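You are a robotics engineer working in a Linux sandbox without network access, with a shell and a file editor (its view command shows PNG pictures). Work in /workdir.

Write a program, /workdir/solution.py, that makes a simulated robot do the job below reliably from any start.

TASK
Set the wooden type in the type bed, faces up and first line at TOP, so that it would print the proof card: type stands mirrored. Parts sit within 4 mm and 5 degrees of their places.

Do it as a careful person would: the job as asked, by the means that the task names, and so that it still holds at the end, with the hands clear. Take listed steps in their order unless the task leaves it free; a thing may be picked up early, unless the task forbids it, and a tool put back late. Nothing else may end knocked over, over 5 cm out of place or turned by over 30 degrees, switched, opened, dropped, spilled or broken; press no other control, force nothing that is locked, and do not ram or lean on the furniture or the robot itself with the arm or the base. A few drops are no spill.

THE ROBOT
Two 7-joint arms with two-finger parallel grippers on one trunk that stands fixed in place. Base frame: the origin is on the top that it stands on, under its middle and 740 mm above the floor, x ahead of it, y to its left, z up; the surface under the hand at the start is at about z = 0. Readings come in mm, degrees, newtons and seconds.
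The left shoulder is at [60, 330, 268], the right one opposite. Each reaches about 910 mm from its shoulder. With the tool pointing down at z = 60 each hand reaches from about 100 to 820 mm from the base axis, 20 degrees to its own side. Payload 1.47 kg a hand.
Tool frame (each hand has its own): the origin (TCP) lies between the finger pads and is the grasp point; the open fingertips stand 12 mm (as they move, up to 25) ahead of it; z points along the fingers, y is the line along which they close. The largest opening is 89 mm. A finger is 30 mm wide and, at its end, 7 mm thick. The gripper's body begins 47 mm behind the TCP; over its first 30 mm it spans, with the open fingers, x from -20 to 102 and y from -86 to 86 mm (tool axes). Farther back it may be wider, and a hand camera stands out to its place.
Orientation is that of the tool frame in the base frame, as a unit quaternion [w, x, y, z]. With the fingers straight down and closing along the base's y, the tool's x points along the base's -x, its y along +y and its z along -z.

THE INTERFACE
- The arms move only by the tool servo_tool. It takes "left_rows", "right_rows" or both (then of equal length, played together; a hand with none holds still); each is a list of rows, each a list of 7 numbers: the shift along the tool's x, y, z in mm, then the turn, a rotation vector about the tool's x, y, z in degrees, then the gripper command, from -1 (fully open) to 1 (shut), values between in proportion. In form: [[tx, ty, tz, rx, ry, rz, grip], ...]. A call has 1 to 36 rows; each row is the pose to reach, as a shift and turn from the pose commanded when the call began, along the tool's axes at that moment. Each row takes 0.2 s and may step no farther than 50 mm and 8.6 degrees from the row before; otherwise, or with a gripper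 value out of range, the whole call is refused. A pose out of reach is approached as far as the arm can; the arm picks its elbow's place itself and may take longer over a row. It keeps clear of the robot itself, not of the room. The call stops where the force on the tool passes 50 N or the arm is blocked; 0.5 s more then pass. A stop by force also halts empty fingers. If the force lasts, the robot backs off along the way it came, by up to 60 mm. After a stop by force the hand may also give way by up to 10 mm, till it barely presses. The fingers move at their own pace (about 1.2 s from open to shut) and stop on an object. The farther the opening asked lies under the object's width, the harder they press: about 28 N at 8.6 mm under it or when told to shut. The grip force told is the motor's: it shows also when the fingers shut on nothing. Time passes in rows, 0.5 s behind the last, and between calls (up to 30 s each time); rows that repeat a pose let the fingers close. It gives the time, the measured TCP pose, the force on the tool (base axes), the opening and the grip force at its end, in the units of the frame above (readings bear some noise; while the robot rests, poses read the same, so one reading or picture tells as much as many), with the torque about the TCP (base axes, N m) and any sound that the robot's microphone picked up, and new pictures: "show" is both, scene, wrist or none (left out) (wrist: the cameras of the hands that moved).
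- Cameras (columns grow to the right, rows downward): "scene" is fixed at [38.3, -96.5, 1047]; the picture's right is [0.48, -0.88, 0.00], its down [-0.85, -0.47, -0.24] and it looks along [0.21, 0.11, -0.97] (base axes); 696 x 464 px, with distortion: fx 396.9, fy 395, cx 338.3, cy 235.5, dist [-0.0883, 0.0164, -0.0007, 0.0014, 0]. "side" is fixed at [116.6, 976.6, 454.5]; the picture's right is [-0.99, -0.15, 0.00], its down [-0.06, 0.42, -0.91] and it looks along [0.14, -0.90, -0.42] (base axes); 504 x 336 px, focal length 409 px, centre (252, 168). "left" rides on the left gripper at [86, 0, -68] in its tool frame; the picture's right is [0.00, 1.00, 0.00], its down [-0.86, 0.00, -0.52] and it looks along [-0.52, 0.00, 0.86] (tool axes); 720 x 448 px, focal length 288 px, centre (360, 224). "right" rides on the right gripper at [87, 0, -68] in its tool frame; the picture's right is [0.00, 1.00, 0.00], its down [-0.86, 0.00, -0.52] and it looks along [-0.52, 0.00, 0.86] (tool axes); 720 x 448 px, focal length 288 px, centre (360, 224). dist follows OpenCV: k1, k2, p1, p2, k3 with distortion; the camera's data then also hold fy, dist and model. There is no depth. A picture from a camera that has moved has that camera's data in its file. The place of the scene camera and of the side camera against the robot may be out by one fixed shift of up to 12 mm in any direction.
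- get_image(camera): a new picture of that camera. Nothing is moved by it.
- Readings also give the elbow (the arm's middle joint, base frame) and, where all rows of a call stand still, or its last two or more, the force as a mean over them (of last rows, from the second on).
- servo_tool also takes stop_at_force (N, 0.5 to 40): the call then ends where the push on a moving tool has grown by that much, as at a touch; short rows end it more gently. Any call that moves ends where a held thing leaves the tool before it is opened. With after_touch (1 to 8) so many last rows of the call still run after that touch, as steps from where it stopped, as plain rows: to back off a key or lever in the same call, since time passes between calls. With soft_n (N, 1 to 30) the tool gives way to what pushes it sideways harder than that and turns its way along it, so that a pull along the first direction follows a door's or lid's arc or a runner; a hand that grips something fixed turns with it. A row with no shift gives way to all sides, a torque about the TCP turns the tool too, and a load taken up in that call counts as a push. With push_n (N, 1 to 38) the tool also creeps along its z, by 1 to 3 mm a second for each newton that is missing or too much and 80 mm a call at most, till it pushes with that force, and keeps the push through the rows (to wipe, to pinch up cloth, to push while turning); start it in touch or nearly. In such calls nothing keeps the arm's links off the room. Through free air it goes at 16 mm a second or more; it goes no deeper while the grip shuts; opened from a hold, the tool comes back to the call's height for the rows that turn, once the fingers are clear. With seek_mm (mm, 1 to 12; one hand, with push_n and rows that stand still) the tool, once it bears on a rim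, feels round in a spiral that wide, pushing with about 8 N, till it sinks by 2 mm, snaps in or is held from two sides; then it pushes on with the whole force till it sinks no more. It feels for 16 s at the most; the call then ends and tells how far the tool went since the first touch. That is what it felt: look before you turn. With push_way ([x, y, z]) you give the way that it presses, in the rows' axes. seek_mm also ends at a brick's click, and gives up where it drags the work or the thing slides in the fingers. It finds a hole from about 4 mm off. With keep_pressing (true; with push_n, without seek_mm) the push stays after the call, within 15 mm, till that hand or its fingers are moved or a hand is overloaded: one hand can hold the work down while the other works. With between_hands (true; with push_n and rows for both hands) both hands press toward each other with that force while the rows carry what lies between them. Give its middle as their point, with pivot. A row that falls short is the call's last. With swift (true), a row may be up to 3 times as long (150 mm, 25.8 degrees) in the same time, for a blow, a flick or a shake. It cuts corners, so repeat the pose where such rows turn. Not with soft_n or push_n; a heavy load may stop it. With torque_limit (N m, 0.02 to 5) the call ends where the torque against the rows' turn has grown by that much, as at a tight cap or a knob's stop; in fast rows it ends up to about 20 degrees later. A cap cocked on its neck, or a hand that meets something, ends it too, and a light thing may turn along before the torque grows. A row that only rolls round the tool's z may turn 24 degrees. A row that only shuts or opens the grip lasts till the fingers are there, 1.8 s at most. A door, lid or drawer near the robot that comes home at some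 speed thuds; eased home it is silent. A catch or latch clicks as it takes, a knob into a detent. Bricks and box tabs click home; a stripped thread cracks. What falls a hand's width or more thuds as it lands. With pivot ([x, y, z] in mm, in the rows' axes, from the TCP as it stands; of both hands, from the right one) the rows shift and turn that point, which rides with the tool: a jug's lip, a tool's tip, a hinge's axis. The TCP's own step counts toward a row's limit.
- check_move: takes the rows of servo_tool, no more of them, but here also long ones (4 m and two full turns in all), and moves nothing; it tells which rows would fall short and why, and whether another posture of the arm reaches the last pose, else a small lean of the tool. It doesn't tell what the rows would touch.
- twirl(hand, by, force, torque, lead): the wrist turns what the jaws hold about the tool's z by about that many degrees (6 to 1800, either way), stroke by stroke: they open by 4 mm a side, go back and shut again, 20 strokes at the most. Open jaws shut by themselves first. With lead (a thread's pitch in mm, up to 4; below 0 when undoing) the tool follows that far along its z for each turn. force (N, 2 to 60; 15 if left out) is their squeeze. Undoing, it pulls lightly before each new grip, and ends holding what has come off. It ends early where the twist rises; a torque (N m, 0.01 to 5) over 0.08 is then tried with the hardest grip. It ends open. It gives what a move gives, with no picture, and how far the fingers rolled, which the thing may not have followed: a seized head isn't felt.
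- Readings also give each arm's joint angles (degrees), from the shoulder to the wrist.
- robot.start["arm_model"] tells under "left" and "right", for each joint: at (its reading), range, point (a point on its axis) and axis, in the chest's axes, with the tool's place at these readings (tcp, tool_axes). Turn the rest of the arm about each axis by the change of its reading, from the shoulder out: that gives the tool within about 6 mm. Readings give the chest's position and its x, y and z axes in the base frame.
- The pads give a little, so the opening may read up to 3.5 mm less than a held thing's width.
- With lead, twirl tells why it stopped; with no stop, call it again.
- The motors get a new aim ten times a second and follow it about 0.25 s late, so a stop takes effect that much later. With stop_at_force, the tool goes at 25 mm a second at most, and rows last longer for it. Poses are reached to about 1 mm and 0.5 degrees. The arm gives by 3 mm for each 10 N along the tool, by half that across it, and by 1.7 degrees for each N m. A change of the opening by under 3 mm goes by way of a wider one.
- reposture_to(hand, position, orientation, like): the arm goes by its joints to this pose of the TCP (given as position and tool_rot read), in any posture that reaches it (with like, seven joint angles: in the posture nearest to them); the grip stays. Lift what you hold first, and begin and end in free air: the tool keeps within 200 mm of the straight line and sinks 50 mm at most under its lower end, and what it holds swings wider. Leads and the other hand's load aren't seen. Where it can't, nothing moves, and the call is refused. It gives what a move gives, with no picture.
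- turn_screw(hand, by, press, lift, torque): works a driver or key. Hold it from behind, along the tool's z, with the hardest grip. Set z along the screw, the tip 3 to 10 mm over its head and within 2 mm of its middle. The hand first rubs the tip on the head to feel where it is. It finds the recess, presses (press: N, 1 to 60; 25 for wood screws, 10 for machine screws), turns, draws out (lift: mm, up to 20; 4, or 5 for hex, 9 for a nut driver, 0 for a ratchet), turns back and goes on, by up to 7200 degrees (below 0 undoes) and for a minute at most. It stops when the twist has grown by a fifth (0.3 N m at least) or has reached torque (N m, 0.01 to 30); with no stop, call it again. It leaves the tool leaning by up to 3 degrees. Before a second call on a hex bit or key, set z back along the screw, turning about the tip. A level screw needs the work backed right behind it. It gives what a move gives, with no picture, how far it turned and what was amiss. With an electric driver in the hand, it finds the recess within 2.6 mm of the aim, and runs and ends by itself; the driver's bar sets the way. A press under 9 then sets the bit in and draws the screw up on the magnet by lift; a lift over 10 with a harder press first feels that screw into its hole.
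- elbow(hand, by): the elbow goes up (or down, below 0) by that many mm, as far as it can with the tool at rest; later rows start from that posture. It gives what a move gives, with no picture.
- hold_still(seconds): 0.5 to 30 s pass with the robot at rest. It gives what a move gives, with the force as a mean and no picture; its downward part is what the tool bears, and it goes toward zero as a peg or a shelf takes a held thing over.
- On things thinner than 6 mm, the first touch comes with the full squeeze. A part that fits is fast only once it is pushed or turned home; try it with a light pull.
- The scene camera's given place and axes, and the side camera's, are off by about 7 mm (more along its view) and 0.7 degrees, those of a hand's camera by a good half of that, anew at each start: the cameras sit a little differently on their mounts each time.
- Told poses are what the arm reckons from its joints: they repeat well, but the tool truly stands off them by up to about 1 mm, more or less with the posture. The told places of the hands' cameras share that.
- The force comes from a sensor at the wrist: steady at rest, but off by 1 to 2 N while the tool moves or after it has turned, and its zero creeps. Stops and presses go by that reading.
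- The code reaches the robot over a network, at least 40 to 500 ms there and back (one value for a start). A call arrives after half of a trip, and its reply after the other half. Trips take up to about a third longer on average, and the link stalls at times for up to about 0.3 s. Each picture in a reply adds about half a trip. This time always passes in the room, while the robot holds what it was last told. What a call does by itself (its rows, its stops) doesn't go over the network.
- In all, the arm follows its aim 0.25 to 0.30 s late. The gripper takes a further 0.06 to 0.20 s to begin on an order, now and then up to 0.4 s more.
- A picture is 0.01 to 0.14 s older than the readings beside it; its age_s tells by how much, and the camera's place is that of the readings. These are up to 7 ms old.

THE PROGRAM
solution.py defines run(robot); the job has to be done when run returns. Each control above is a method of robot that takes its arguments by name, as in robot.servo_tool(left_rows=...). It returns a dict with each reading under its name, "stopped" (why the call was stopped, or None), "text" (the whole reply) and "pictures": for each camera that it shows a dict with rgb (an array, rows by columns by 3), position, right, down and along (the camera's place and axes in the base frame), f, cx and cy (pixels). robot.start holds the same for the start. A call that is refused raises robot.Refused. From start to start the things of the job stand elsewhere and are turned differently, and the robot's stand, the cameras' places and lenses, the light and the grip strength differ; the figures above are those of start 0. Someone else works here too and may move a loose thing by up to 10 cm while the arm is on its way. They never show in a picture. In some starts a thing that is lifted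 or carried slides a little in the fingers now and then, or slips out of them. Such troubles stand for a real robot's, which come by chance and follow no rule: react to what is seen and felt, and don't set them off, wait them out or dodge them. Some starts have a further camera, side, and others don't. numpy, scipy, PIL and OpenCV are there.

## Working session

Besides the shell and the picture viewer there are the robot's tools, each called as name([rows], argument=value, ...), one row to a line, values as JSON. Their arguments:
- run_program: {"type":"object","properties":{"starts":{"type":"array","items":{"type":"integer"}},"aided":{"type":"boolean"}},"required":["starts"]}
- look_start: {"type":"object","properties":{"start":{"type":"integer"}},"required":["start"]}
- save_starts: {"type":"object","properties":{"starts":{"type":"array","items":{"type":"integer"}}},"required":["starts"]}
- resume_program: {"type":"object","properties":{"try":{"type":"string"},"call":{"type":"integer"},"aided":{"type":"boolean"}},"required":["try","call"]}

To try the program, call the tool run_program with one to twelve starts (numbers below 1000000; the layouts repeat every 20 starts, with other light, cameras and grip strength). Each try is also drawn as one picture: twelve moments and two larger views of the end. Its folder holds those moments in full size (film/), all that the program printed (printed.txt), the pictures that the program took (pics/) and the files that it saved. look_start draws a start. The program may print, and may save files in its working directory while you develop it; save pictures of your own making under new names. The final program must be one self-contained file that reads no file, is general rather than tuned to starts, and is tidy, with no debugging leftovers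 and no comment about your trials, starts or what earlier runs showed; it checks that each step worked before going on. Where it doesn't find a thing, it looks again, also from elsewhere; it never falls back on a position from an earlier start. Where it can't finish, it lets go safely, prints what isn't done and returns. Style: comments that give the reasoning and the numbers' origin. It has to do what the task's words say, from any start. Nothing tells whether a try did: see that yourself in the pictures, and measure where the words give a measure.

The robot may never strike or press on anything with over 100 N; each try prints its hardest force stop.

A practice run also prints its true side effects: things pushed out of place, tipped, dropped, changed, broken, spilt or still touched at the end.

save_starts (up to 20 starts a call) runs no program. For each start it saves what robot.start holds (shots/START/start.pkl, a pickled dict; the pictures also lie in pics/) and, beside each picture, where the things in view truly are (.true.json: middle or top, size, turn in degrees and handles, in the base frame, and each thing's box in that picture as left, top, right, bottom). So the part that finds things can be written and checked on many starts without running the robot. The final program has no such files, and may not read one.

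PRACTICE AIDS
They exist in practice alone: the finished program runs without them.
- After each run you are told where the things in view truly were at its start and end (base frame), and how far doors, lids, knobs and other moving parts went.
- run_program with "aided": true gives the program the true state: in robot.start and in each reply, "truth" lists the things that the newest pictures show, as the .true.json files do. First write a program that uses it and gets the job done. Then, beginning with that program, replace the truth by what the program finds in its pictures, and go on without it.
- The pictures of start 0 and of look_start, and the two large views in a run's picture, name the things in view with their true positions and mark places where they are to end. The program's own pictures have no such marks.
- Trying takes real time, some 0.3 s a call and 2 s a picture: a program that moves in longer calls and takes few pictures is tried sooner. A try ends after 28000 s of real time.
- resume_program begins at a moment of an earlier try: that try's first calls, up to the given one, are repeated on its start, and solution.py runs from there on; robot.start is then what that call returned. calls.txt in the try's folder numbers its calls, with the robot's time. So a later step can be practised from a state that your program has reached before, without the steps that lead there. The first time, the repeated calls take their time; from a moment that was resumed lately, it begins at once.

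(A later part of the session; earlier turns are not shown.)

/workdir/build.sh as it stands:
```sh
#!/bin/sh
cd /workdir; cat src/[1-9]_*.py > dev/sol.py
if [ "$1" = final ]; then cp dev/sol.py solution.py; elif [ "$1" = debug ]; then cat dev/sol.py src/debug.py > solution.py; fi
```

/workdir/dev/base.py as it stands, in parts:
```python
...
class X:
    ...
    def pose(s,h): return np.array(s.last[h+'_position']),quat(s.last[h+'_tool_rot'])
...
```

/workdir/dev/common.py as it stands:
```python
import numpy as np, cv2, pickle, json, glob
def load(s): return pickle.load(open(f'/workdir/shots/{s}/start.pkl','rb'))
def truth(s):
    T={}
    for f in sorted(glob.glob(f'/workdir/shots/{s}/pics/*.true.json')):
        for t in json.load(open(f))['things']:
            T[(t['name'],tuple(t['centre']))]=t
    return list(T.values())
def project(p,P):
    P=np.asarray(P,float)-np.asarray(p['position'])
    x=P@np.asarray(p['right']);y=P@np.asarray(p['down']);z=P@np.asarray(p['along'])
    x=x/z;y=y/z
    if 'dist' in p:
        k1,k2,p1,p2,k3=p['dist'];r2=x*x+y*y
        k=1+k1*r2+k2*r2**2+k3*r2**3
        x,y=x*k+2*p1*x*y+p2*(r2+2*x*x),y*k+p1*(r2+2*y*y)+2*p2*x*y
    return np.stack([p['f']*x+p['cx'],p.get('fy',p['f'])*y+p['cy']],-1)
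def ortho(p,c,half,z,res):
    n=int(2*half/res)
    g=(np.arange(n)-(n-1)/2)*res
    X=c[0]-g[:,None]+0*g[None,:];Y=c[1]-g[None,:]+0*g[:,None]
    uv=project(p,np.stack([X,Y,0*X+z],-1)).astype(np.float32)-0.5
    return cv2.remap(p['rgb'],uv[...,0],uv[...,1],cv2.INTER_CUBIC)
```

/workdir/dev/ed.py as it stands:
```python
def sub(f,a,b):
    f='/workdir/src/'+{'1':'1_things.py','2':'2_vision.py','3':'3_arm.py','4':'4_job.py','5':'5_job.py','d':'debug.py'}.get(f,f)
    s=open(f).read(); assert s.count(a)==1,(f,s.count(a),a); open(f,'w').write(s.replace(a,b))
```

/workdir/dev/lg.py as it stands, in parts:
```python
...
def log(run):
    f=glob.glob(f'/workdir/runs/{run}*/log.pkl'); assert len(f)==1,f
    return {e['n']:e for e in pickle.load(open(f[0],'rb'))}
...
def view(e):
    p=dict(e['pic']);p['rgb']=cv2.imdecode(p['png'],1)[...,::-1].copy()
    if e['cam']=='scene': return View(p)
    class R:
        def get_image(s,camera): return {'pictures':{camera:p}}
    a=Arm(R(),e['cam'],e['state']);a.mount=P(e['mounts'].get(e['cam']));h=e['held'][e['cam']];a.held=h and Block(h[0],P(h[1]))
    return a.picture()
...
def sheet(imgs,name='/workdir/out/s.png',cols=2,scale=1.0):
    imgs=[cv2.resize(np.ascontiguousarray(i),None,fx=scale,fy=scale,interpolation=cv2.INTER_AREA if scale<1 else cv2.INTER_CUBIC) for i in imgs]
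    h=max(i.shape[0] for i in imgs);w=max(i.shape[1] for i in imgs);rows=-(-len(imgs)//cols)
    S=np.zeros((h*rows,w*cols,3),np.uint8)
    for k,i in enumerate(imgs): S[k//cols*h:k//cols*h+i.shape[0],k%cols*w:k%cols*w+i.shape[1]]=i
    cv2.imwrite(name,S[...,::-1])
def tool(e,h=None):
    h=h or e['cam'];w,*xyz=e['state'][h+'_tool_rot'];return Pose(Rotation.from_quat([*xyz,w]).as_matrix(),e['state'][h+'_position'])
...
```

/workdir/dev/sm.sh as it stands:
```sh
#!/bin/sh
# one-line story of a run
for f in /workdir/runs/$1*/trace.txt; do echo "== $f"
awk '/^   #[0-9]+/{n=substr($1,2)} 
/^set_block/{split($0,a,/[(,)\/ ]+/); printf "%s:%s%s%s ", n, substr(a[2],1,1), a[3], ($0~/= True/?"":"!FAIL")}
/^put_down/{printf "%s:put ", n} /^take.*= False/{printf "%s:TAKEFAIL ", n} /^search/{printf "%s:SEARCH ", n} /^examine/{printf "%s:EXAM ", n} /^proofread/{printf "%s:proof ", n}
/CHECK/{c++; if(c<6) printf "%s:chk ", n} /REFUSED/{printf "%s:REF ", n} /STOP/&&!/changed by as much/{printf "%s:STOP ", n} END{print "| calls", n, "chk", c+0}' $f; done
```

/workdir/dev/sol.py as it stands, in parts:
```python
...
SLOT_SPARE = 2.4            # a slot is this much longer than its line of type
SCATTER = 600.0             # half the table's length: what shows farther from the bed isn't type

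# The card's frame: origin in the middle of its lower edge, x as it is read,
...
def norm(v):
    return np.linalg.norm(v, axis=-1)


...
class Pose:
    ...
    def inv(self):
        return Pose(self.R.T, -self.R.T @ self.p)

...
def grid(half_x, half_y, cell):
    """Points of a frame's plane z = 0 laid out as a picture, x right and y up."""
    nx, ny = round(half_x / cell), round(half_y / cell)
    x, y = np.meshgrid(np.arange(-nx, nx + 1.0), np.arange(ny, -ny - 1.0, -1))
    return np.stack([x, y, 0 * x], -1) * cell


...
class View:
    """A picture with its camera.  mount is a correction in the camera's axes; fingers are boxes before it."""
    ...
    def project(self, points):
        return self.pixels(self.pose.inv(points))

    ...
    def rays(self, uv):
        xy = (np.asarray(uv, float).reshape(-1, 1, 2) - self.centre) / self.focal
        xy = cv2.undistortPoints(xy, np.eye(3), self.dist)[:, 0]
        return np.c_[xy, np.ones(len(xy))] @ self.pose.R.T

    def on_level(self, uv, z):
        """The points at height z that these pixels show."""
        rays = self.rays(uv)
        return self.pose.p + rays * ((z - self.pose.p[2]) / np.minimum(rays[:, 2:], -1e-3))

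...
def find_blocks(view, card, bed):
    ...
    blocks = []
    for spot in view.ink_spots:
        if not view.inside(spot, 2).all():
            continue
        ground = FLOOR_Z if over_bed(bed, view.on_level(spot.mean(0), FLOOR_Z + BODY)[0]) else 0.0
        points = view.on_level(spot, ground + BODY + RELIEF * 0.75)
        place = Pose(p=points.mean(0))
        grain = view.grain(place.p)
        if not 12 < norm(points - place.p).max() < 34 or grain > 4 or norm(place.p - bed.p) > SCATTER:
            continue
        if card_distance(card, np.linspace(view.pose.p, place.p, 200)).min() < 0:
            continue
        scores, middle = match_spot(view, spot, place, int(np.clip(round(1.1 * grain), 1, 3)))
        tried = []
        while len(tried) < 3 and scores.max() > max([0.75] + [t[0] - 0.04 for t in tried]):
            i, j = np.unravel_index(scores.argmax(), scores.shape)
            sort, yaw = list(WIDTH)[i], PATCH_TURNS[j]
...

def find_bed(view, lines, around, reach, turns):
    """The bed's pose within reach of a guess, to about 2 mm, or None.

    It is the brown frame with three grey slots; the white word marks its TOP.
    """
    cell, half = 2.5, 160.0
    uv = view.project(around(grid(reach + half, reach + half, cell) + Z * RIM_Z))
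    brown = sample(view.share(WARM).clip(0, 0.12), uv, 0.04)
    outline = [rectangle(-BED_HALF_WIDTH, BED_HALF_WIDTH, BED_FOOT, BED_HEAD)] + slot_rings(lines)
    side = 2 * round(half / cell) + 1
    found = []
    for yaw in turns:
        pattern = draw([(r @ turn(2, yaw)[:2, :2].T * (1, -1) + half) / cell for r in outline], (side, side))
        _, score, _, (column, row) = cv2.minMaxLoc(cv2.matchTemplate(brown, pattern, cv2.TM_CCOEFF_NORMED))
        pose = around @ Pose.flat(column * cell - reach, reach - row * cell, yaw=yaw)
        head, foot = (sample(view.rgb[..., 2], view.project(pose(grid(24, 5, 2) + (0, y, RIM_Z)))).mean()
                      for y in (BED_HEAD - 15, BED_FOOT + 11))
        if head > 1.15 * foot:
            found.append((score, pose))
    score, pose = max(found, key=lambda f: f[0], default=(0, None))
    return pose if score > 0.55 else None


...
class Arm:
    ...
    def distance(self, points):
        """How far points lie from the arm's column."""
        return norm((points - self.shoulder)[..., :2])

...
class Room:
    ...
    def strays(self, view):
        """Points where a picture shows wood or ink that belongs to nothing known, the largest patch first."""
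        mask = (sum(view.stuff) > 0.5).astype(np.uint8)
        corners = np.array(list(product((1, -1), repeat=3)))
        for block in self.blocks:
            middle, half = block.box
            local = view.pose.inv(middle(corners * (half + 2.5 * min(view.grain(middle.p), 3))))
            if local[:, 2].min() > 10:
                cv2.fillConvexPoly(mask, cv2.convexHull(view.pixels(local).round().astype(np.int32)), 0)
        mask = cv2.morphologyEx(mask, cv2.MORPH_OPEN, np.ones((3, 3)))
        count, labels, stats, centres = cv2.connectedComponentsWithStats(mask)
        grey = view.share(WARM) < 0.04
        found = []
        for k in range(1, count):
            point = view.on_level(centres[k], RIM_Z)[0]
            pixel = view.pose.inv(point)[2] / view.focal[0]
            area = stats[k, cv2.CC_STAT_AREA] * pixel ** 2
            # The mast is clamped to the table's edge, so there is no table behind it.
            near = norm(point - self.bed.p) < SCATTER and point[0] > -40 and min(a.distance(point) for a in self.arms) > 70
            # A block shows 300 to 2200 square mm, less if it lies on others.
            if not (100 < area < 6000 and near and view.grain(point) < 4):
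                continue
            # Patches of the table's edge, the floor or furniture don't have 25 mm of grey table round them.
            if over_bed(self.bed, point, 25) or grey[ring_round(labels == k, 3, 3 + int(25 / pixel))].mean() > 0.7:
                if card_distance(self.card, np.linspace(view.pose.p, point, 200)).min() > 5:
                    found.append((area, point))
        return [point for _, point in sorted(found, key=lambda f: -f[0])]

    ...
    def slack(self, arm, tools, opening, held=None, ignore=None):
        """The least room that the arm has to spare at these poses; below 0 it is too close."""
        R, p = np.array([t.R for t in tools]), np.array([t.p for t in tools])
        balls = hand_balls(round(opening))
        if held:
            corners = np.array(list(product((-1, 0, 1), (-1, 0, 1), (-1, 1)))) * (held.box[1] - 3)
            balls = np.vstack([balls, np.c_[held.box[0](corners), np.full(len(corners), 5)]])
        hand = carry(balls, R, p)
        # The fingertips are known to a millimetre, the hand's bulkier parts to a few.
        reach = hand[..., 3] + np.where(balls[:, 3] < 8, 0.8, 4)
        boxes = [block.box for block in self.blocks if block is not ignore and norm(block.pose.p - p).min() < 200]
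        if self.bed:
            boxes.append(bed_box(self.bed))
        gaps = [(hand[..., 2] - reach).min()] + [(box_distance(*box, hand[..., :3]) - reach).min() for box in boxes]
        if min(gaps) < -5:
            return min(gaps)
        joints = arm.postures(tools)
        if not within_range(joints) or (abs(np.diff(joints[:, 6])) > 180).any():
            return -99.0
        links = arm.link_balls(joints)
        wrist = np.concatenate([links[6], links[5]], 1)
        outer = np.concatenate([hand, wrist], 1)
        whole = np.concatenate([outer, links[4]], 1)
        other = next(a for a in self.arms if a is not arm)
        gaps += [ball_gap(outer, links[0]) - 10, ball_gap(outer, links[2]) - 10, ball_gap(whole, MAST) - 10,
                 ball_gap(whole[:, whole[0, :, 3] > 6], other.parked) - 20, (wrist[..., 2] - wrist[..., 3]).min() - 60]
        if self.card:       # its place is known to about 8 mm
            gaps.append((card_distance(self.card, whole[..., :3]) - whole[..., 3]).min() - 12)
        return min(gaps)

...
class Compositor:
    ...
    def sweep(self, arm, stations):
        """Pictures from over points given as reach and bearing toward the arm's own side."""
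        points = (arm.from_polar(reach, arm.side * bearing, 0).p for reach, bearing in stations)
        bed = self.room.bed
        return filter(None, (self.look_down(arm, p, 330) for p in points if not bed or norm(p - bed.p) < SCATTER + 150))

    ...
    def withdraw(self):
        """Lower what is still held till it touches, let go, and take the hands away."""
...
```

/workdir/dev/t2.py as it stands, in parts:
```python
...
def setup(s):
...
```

View /workdir/runs/013_start67/film.png

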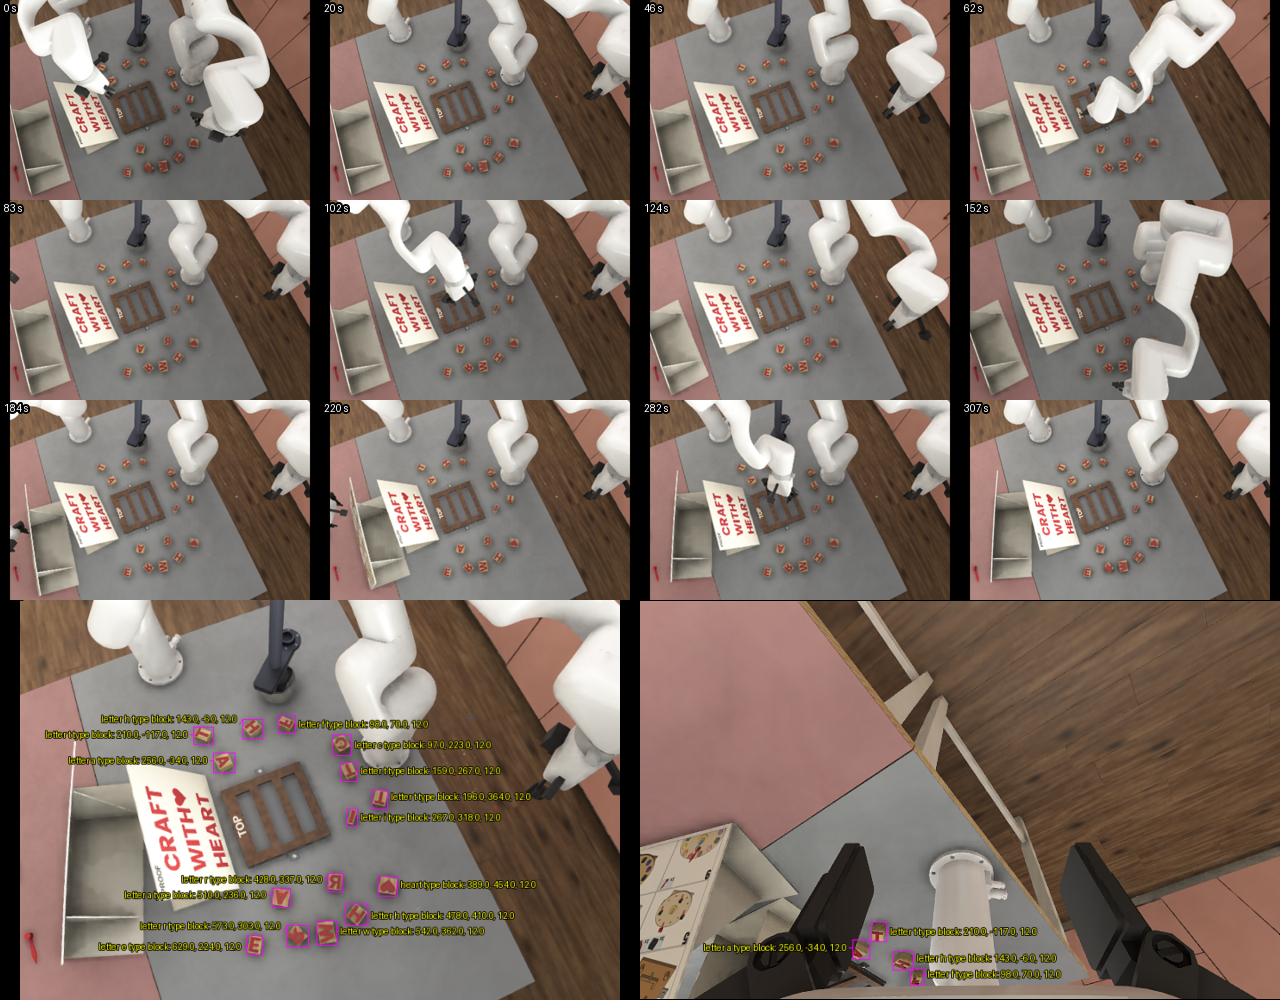

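```bash
cd /workdir/dev; cat > t17.py <<'E'
from t2 import *
from lg import sheet
ims=[]
for s in range(20):
    J=setup(s);R=J.room;v=View(load(s)['pictures']['scene'])
    P=R.bed.inv(np.array([b.pose.p for b in R.blocks]))
    print(s,'card back',R.bed.inv(R.card(np.array([[-150,163,0],[150,163,0]])))[:,:2].ravel(),'blocks y',P[:,1].min().round(),P[:,1].max().round(),'x',P[:,0].min().round(),P[:,0].max().round())
    g=R.bed(grid(720,600,4.5)+Y*100);uv=v.project(g).astype(np.float32)
    im=cv2.remap(v.raw,uv,None,cv2.INTER_LINEAR)
    for y in (300,400,-300): cv2.line(im,(0,round((700-y)/4.5)),(400,round((700-y)/4.5)),(0,255,0),1)
    cv2.putText(im,str(s),(3,15),0,.5,(255,255,0));ims.append(im)
sheet(ims,cols=5)
E
python t17.py
```

```text
0 card back [-214.22  384.21   85.6   373.74] blocks y -224.0 232.0 x -375.0 396.0
1 card back [-129.06  360.41  170.2   339.48] blocks y -246.0 195.0 x -353.0 419.0
2 card back [-127.88  379.8   171.71  364.1 ] blocks y -179.0 152.0 x -370.0 393.0
3 card back [-52.05 337.1  247.22 358.03] blocks y -261.0 286.0 x -373.0 461.0
4 card back [-192.42  322.02  106.44  348.17] blocks y -211.0 267.0 x -391.0 440.0
5 card back [-201.58  355.22   97.28  381.37] blocks y -250.0 242.0 x -378.0 283.0
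6 card back [-204.15  360.27   94.71  334.12] blocks y -232.0 214.0 x -357.0 399.0
7 card back [-119.2   311.1   179.16  342.45] blocks y -242.0 160.0 x -295.0 277.0
8 card back [-35.43 352.07 256.88 284.59] blocks y -221.0 194.0 x -405.0 316.0
9 card back [-129.38  335.22  170.44  324.75] blocks y -199.0 242.0 x -348.0 361.0
10 card back [-199.62  346.61   99.97  362.32] blocks y -172.0 210.0 x -361.0 442.0
11 card back [-242.7   288.37   47.08  366.02] blocks y -255.0 195.0 x -435.0 379.0
12 card back [-171.64  353.6   125.44  395.35] blocks y -256.0 257.0 x -465.0 383.0
13 card back [-150.51  347.86  144.93  295.77] blocks y -193.0 228.0 x -351.0 443.0
14 card back [-157.11  339.9   139.97  381.66] blocks y -252.0 231.0 x -391.0 446.0
15 card back [-200.61  341.81   99.35  347.05] blocks y -209.0 139.0 x -353.0 403.0
16 card back [-162.37  376.27  137.59  371.03] blocks y -162.0 198.0 x -396.0 411.0
17 card back [-80.52 368.3  217.24 331.74] blocks y -212.0 138.0 x -311.0 371.0
18 card back [-194.88  364.03  105.08  369.26] blocks y -171.0 227.0 x -460.0 396.0
19 card back [-214.51  345.87   81.8   298.94] blocks y -229.0 194.0 x -366.0 404.0
```

View /workdir/out/s.png

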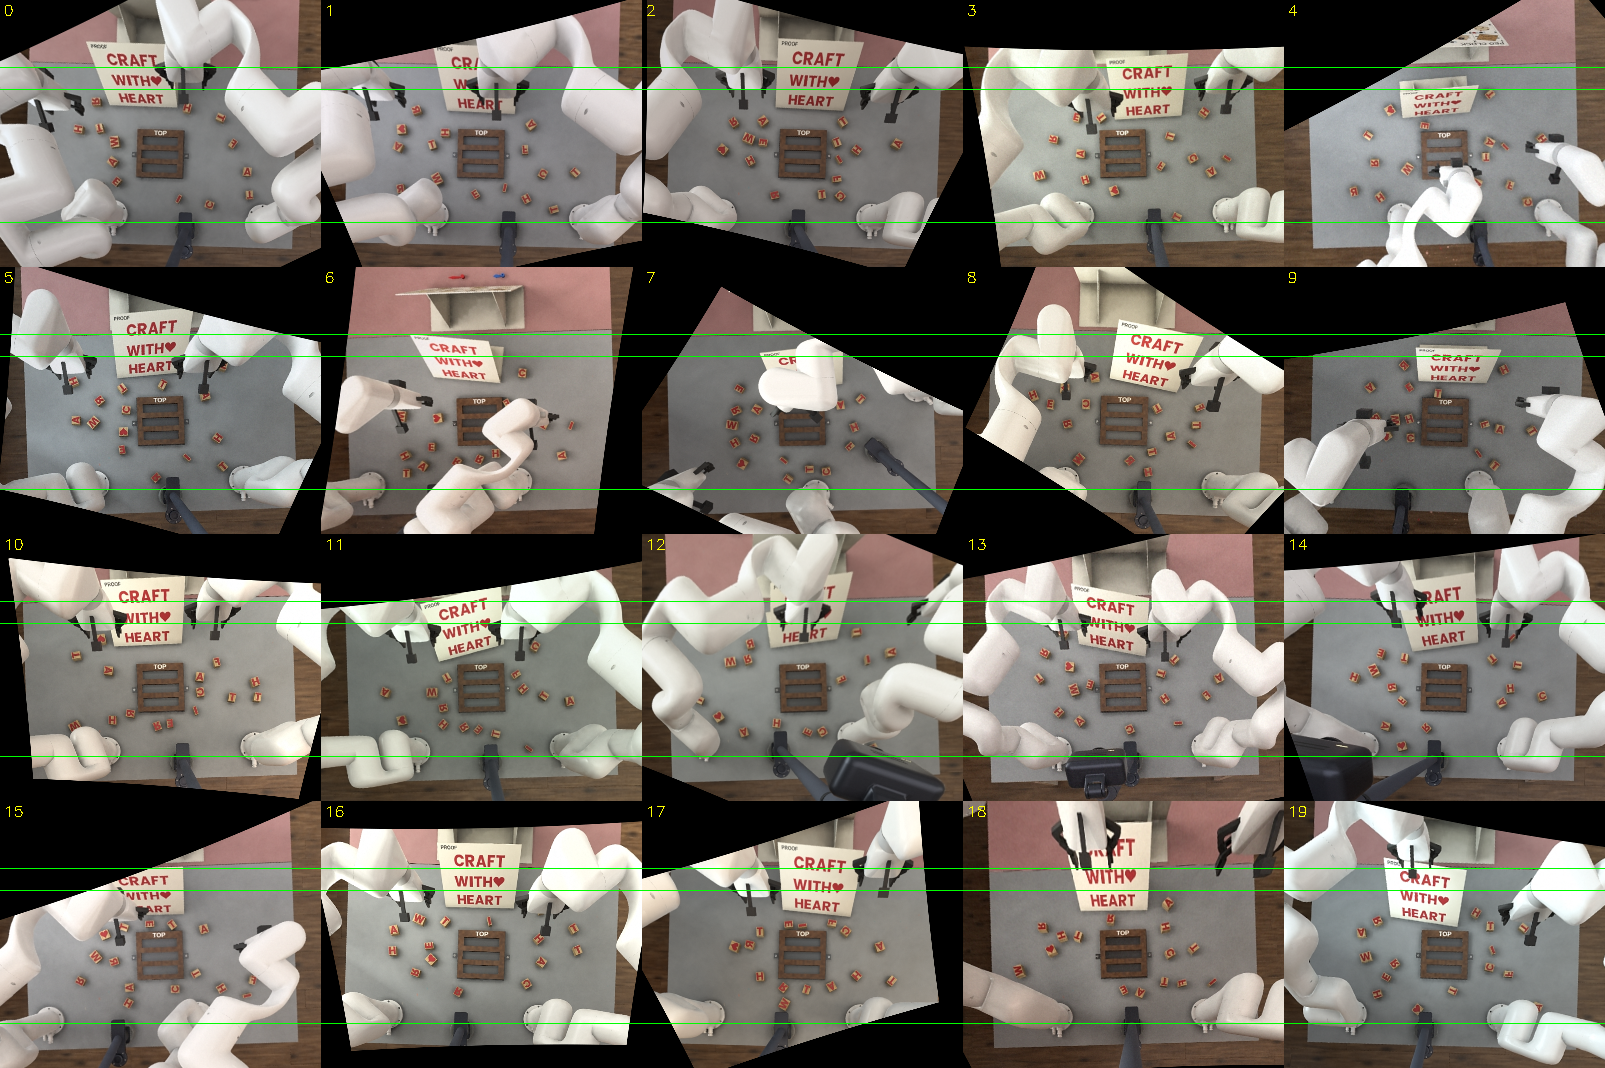

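```bash
cd /workdir/dev; python - <<'E'
from lg import *
L=log('013_start67');ns=[n for n in L if L[n]['cam']=='right' and n<99];print(ns)
bed=P(L[97]['bed'])
ims=[]
for n in ns[:3]+[97]:
    v=view(L[n]);im=v.raw.copy();print(n,bed.inv(v.pose.p),bed.inv(tool(L[n]).p))
    cv2.putText(im,f'#{n}',(5,20),0,0.7,(255,255,0),2);ims.append(im)
sheet(ims,cols=2)
E
```

```text
[41, 45, 49, 52, 55, 97]
41 [213.74 514.25 330.7 ] [261.81 455.43 251.  ]
45 [141.77 113.86 331.2 ] [217.8  119.95 250.8 ]
49 [-30.92   0.61 190.7 ] [27.34  0.46 96.7 ]
97 [163.81 651.77 334.82] [209.7  591.76 250.7 ]
```

View /workdir/out/s.png

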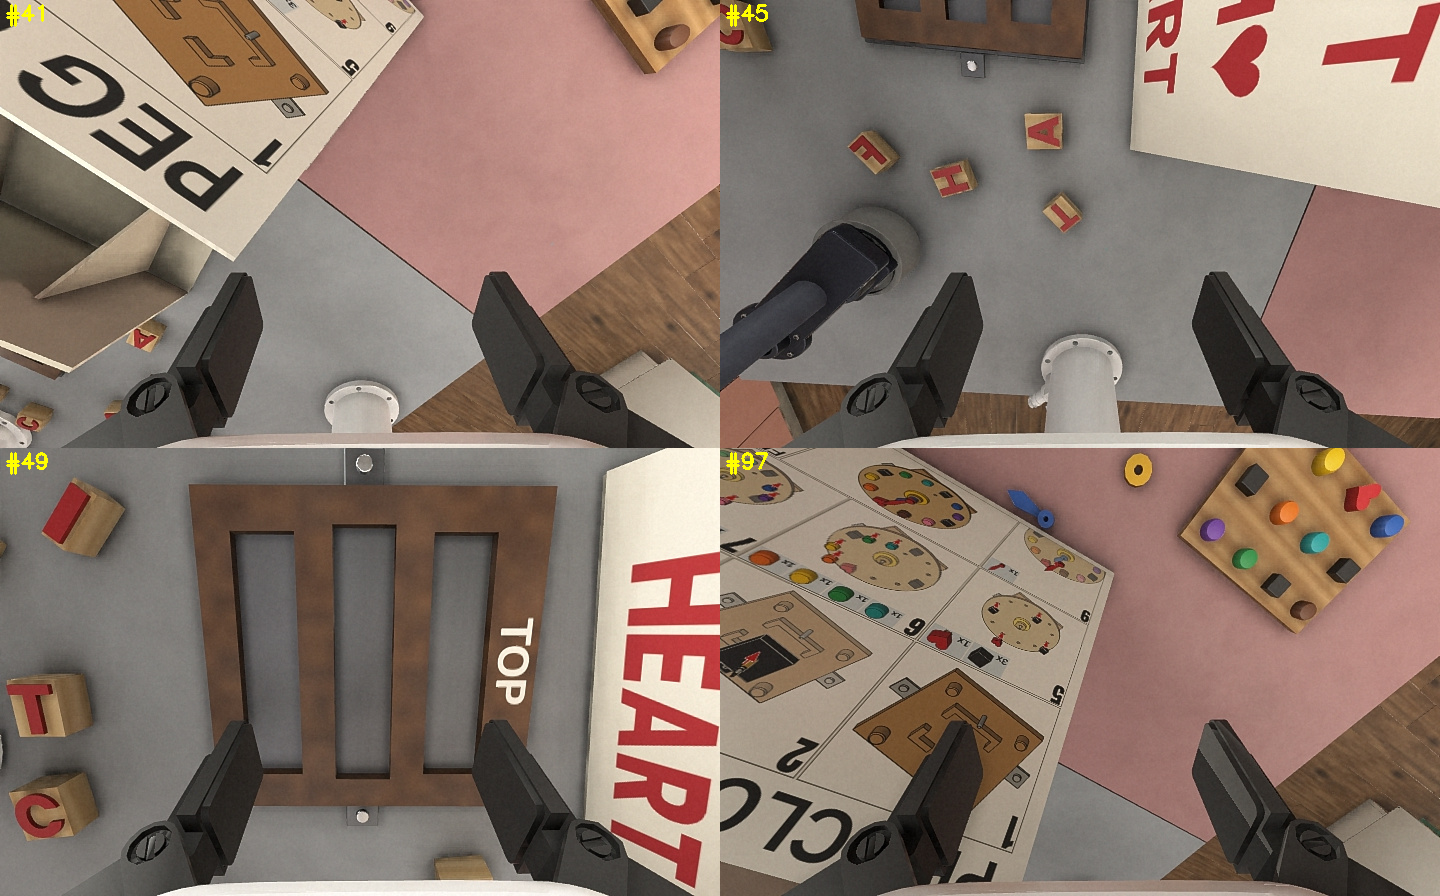

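```bash
cd /workdir/dev; python - <<'E'
from lg import *
L=log('013_start67');bed=P(L[97]['bed'])
a,b=view(L[41]),view(L[97]);r1,r2=a.rays([268,170])[0],b.rays([292,398])[0]
t=np.linalg.lstsq(np.c_[r1,-r2],b.pose.p-a.pose.p,rcond=None)[0];print(bed.inv(a.pose.p+r1*t[0]),bed.inv(b.pose.p+r2*t[1]))
print('edge',bed.inv(a.on_level([[302,182],[472,313],[540,312]],0)),bed.inv(view(L[45]).on_level([[200,390],[600,410],[590,190]],0)))
from ed import sub
sub('1','''SCATTER = 600.0             # half the table's length: what shows farther from the bed isn't type
''','''TABLE_HALF = (600.0, 410.0)     # the bed is screwed to the middle of the table
''')
sub('2','''norm(place.p - bed.p) > SCATTER''','''not over_table(bed, place.p)''')
sub('2','''def find_bed(''','''def over_table(bed, point, margin=0.0):
    return (abs(bed.inv(point)[:2]) - TABLE_HALF).max() < margin


def find_bed(''')
sub('4','''            # The mast is clamped to the table's edge, so there is no table behind it.
            near = norm(point - self.bed.p) < SCATTER and point[0] > -40 and min(a.distance(point) for a in self.arms) > 70
''','''            near = over_table(self.bed, point, -15) and min(arm.distance(point) for arm in self.arms) > 70
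''')
sub('4','''        if self.card:       # its place is known to about 8 mm
''','''        if self.bed:        # on the next table, beyond the card, things stand up to 230 mm high
            _, y, z = np.moveaxis(self.bed.inv(whole[..., :3]), -1, 0)
            gaps.append((np.maximum(TABLE_HALF[1] + 30 - y, z - 265) - whole[..., 3]).min())
        if self.card:       # its place is known to about 8 mm
''')
sub('5','''if not bed or norm(p - bed.p) < SCATTER + 150))''','''if not bed or over_table(bed, p, 130)))''')
E
cd ..; ./build.sh; cd dev; time python t2.py
```

```text
[202.39 472.39 220.39] [226.97 488.36 211.8 ]
edge [[218.14 402.36   0.  ]
 [517.62 401.24   0.  ]
 [590.89 464.97   0.  ]] [[ 601.95 -112.49    0.  ]
 [ 593.32  565.38    0.  ]
 [ 215.69  394.25    0.  ]]
0 2s 20 lR~ lE(22>22u) l*(22>22u) lR(12>12u) rT(30>30u) rA(12>12u)
1 1s 19 rT(22>22u) rT(12>12u) lR(12>12u) lW(22>22u)
2 1s 16 lF~ lC(12>12u)
3 1s 19 l*(12>12u) lH(22>22u) lT(0>0u) rA(12>12u)
4 2s 20 rC(30>30u) lE(0>0u) l*(0>0u) lH(22>22u) lW(12>12u)
5 1s 17 rT(30>30u) lE(12>12u)
6 2s 20 rF~ rH(22>22u) rT(30>30u) lT(12>12u) lR(12>12u) rA(12>12u)
7 2s 19 lT(22>22u) lI(12>12u) lC(30>30u) lT(22>22u)
8 1s 17 lH(0>0u) lW(30>30u)
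9 1s 18 rT~ rT(30>30u) rI(22>22u) lR(0>0u)
10 1s 18 lH(22>22u) rT(12>12u) lW(22>22u)
11 1s 19 l*(22>22u) lH(12>12u) lI(12>12u) rA(12>12u)
12 2s 22 rH(0>0u) lC(12>12u) rT(30>30u) rA(0>0u) l*(22>22u) rH(12>12u) lT(12>12u)
13 1s 18 lH(22>22u) lA(22>22u) lI(12>12u)
14 1s 18 l*(22>22u) lA(22>22u) rA(12>12u)
15 1s 19 rT~ rC(22>22u) rH(0>0u) rT(12>12u) rH(22>22u)
16 1s 16 rC(22>22u)
17 1s 18 rH(12>12u) rA(12>12u) rT(12>12u)
18 1s 17 rI(22>22u) lF(12>12u)
19 1s 19 l*(0>0u) lH(22>22u) rF(12>12u) rA(22>22u)
real	0m28.946s
user	0m28.694s
sys	0m0.228s
```

```bash
cd /workdir/dev; python - <<'E'
from ed import sub
sub('1','(600.0, 410.0)','(600.0, 400.0)')
sub('4','TABLE_HALF[1] + 30 - y','TABLE_HALF[1] + 40 - y')
sub('4','things stand up to 230 mm high','things stand up to 245 mm high')
sub('5','''    except (Unfinished, robot.Refused) as why:
''','''    except Exception as why:        # whatever went wrong, the hands still have to let go and leave
''')
sub('5','''    finally:
        job.withdraw()''','''    job.withdraw()''')
sub('d','''_init = Compositor.__init__''','''def _loud(name):
    f = getattr(Compositor, name)
    def g(self):
        try: return f(self)
        except Exception: print(_tb.format_exc()[-900:]); raise
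    setattr(Compositor, name, g)
_loud('survey'); _loud('compose')
_init = Compositor.__init__''')
E
cd ..; ./build.sh debug; cp -r src src_014; cat dev/story.sh
```

```text
#!/bin/sh
cd /workdir; dev/sm.sh $1 | sed -E 's/[0-9]+:[lr][A-Z*] //g; s/[0-9]+:put //g' | paste - - | sed 's/.*runs.//; s/.trace.txt//'
grep "^examine" runs/$1*/trace.txt | sed 's/runs.//; s/.trace.txt//; s/  */ /g' | cut -c1-150
echo -n "enter fails: "; grep -c "enter.*False" runs/$1*/trace.txt | grep -v ':0' | tr '\n' ' ' | sed 's/runs.[0-9]*_//g; s/.trace.txt//g'; echo
```

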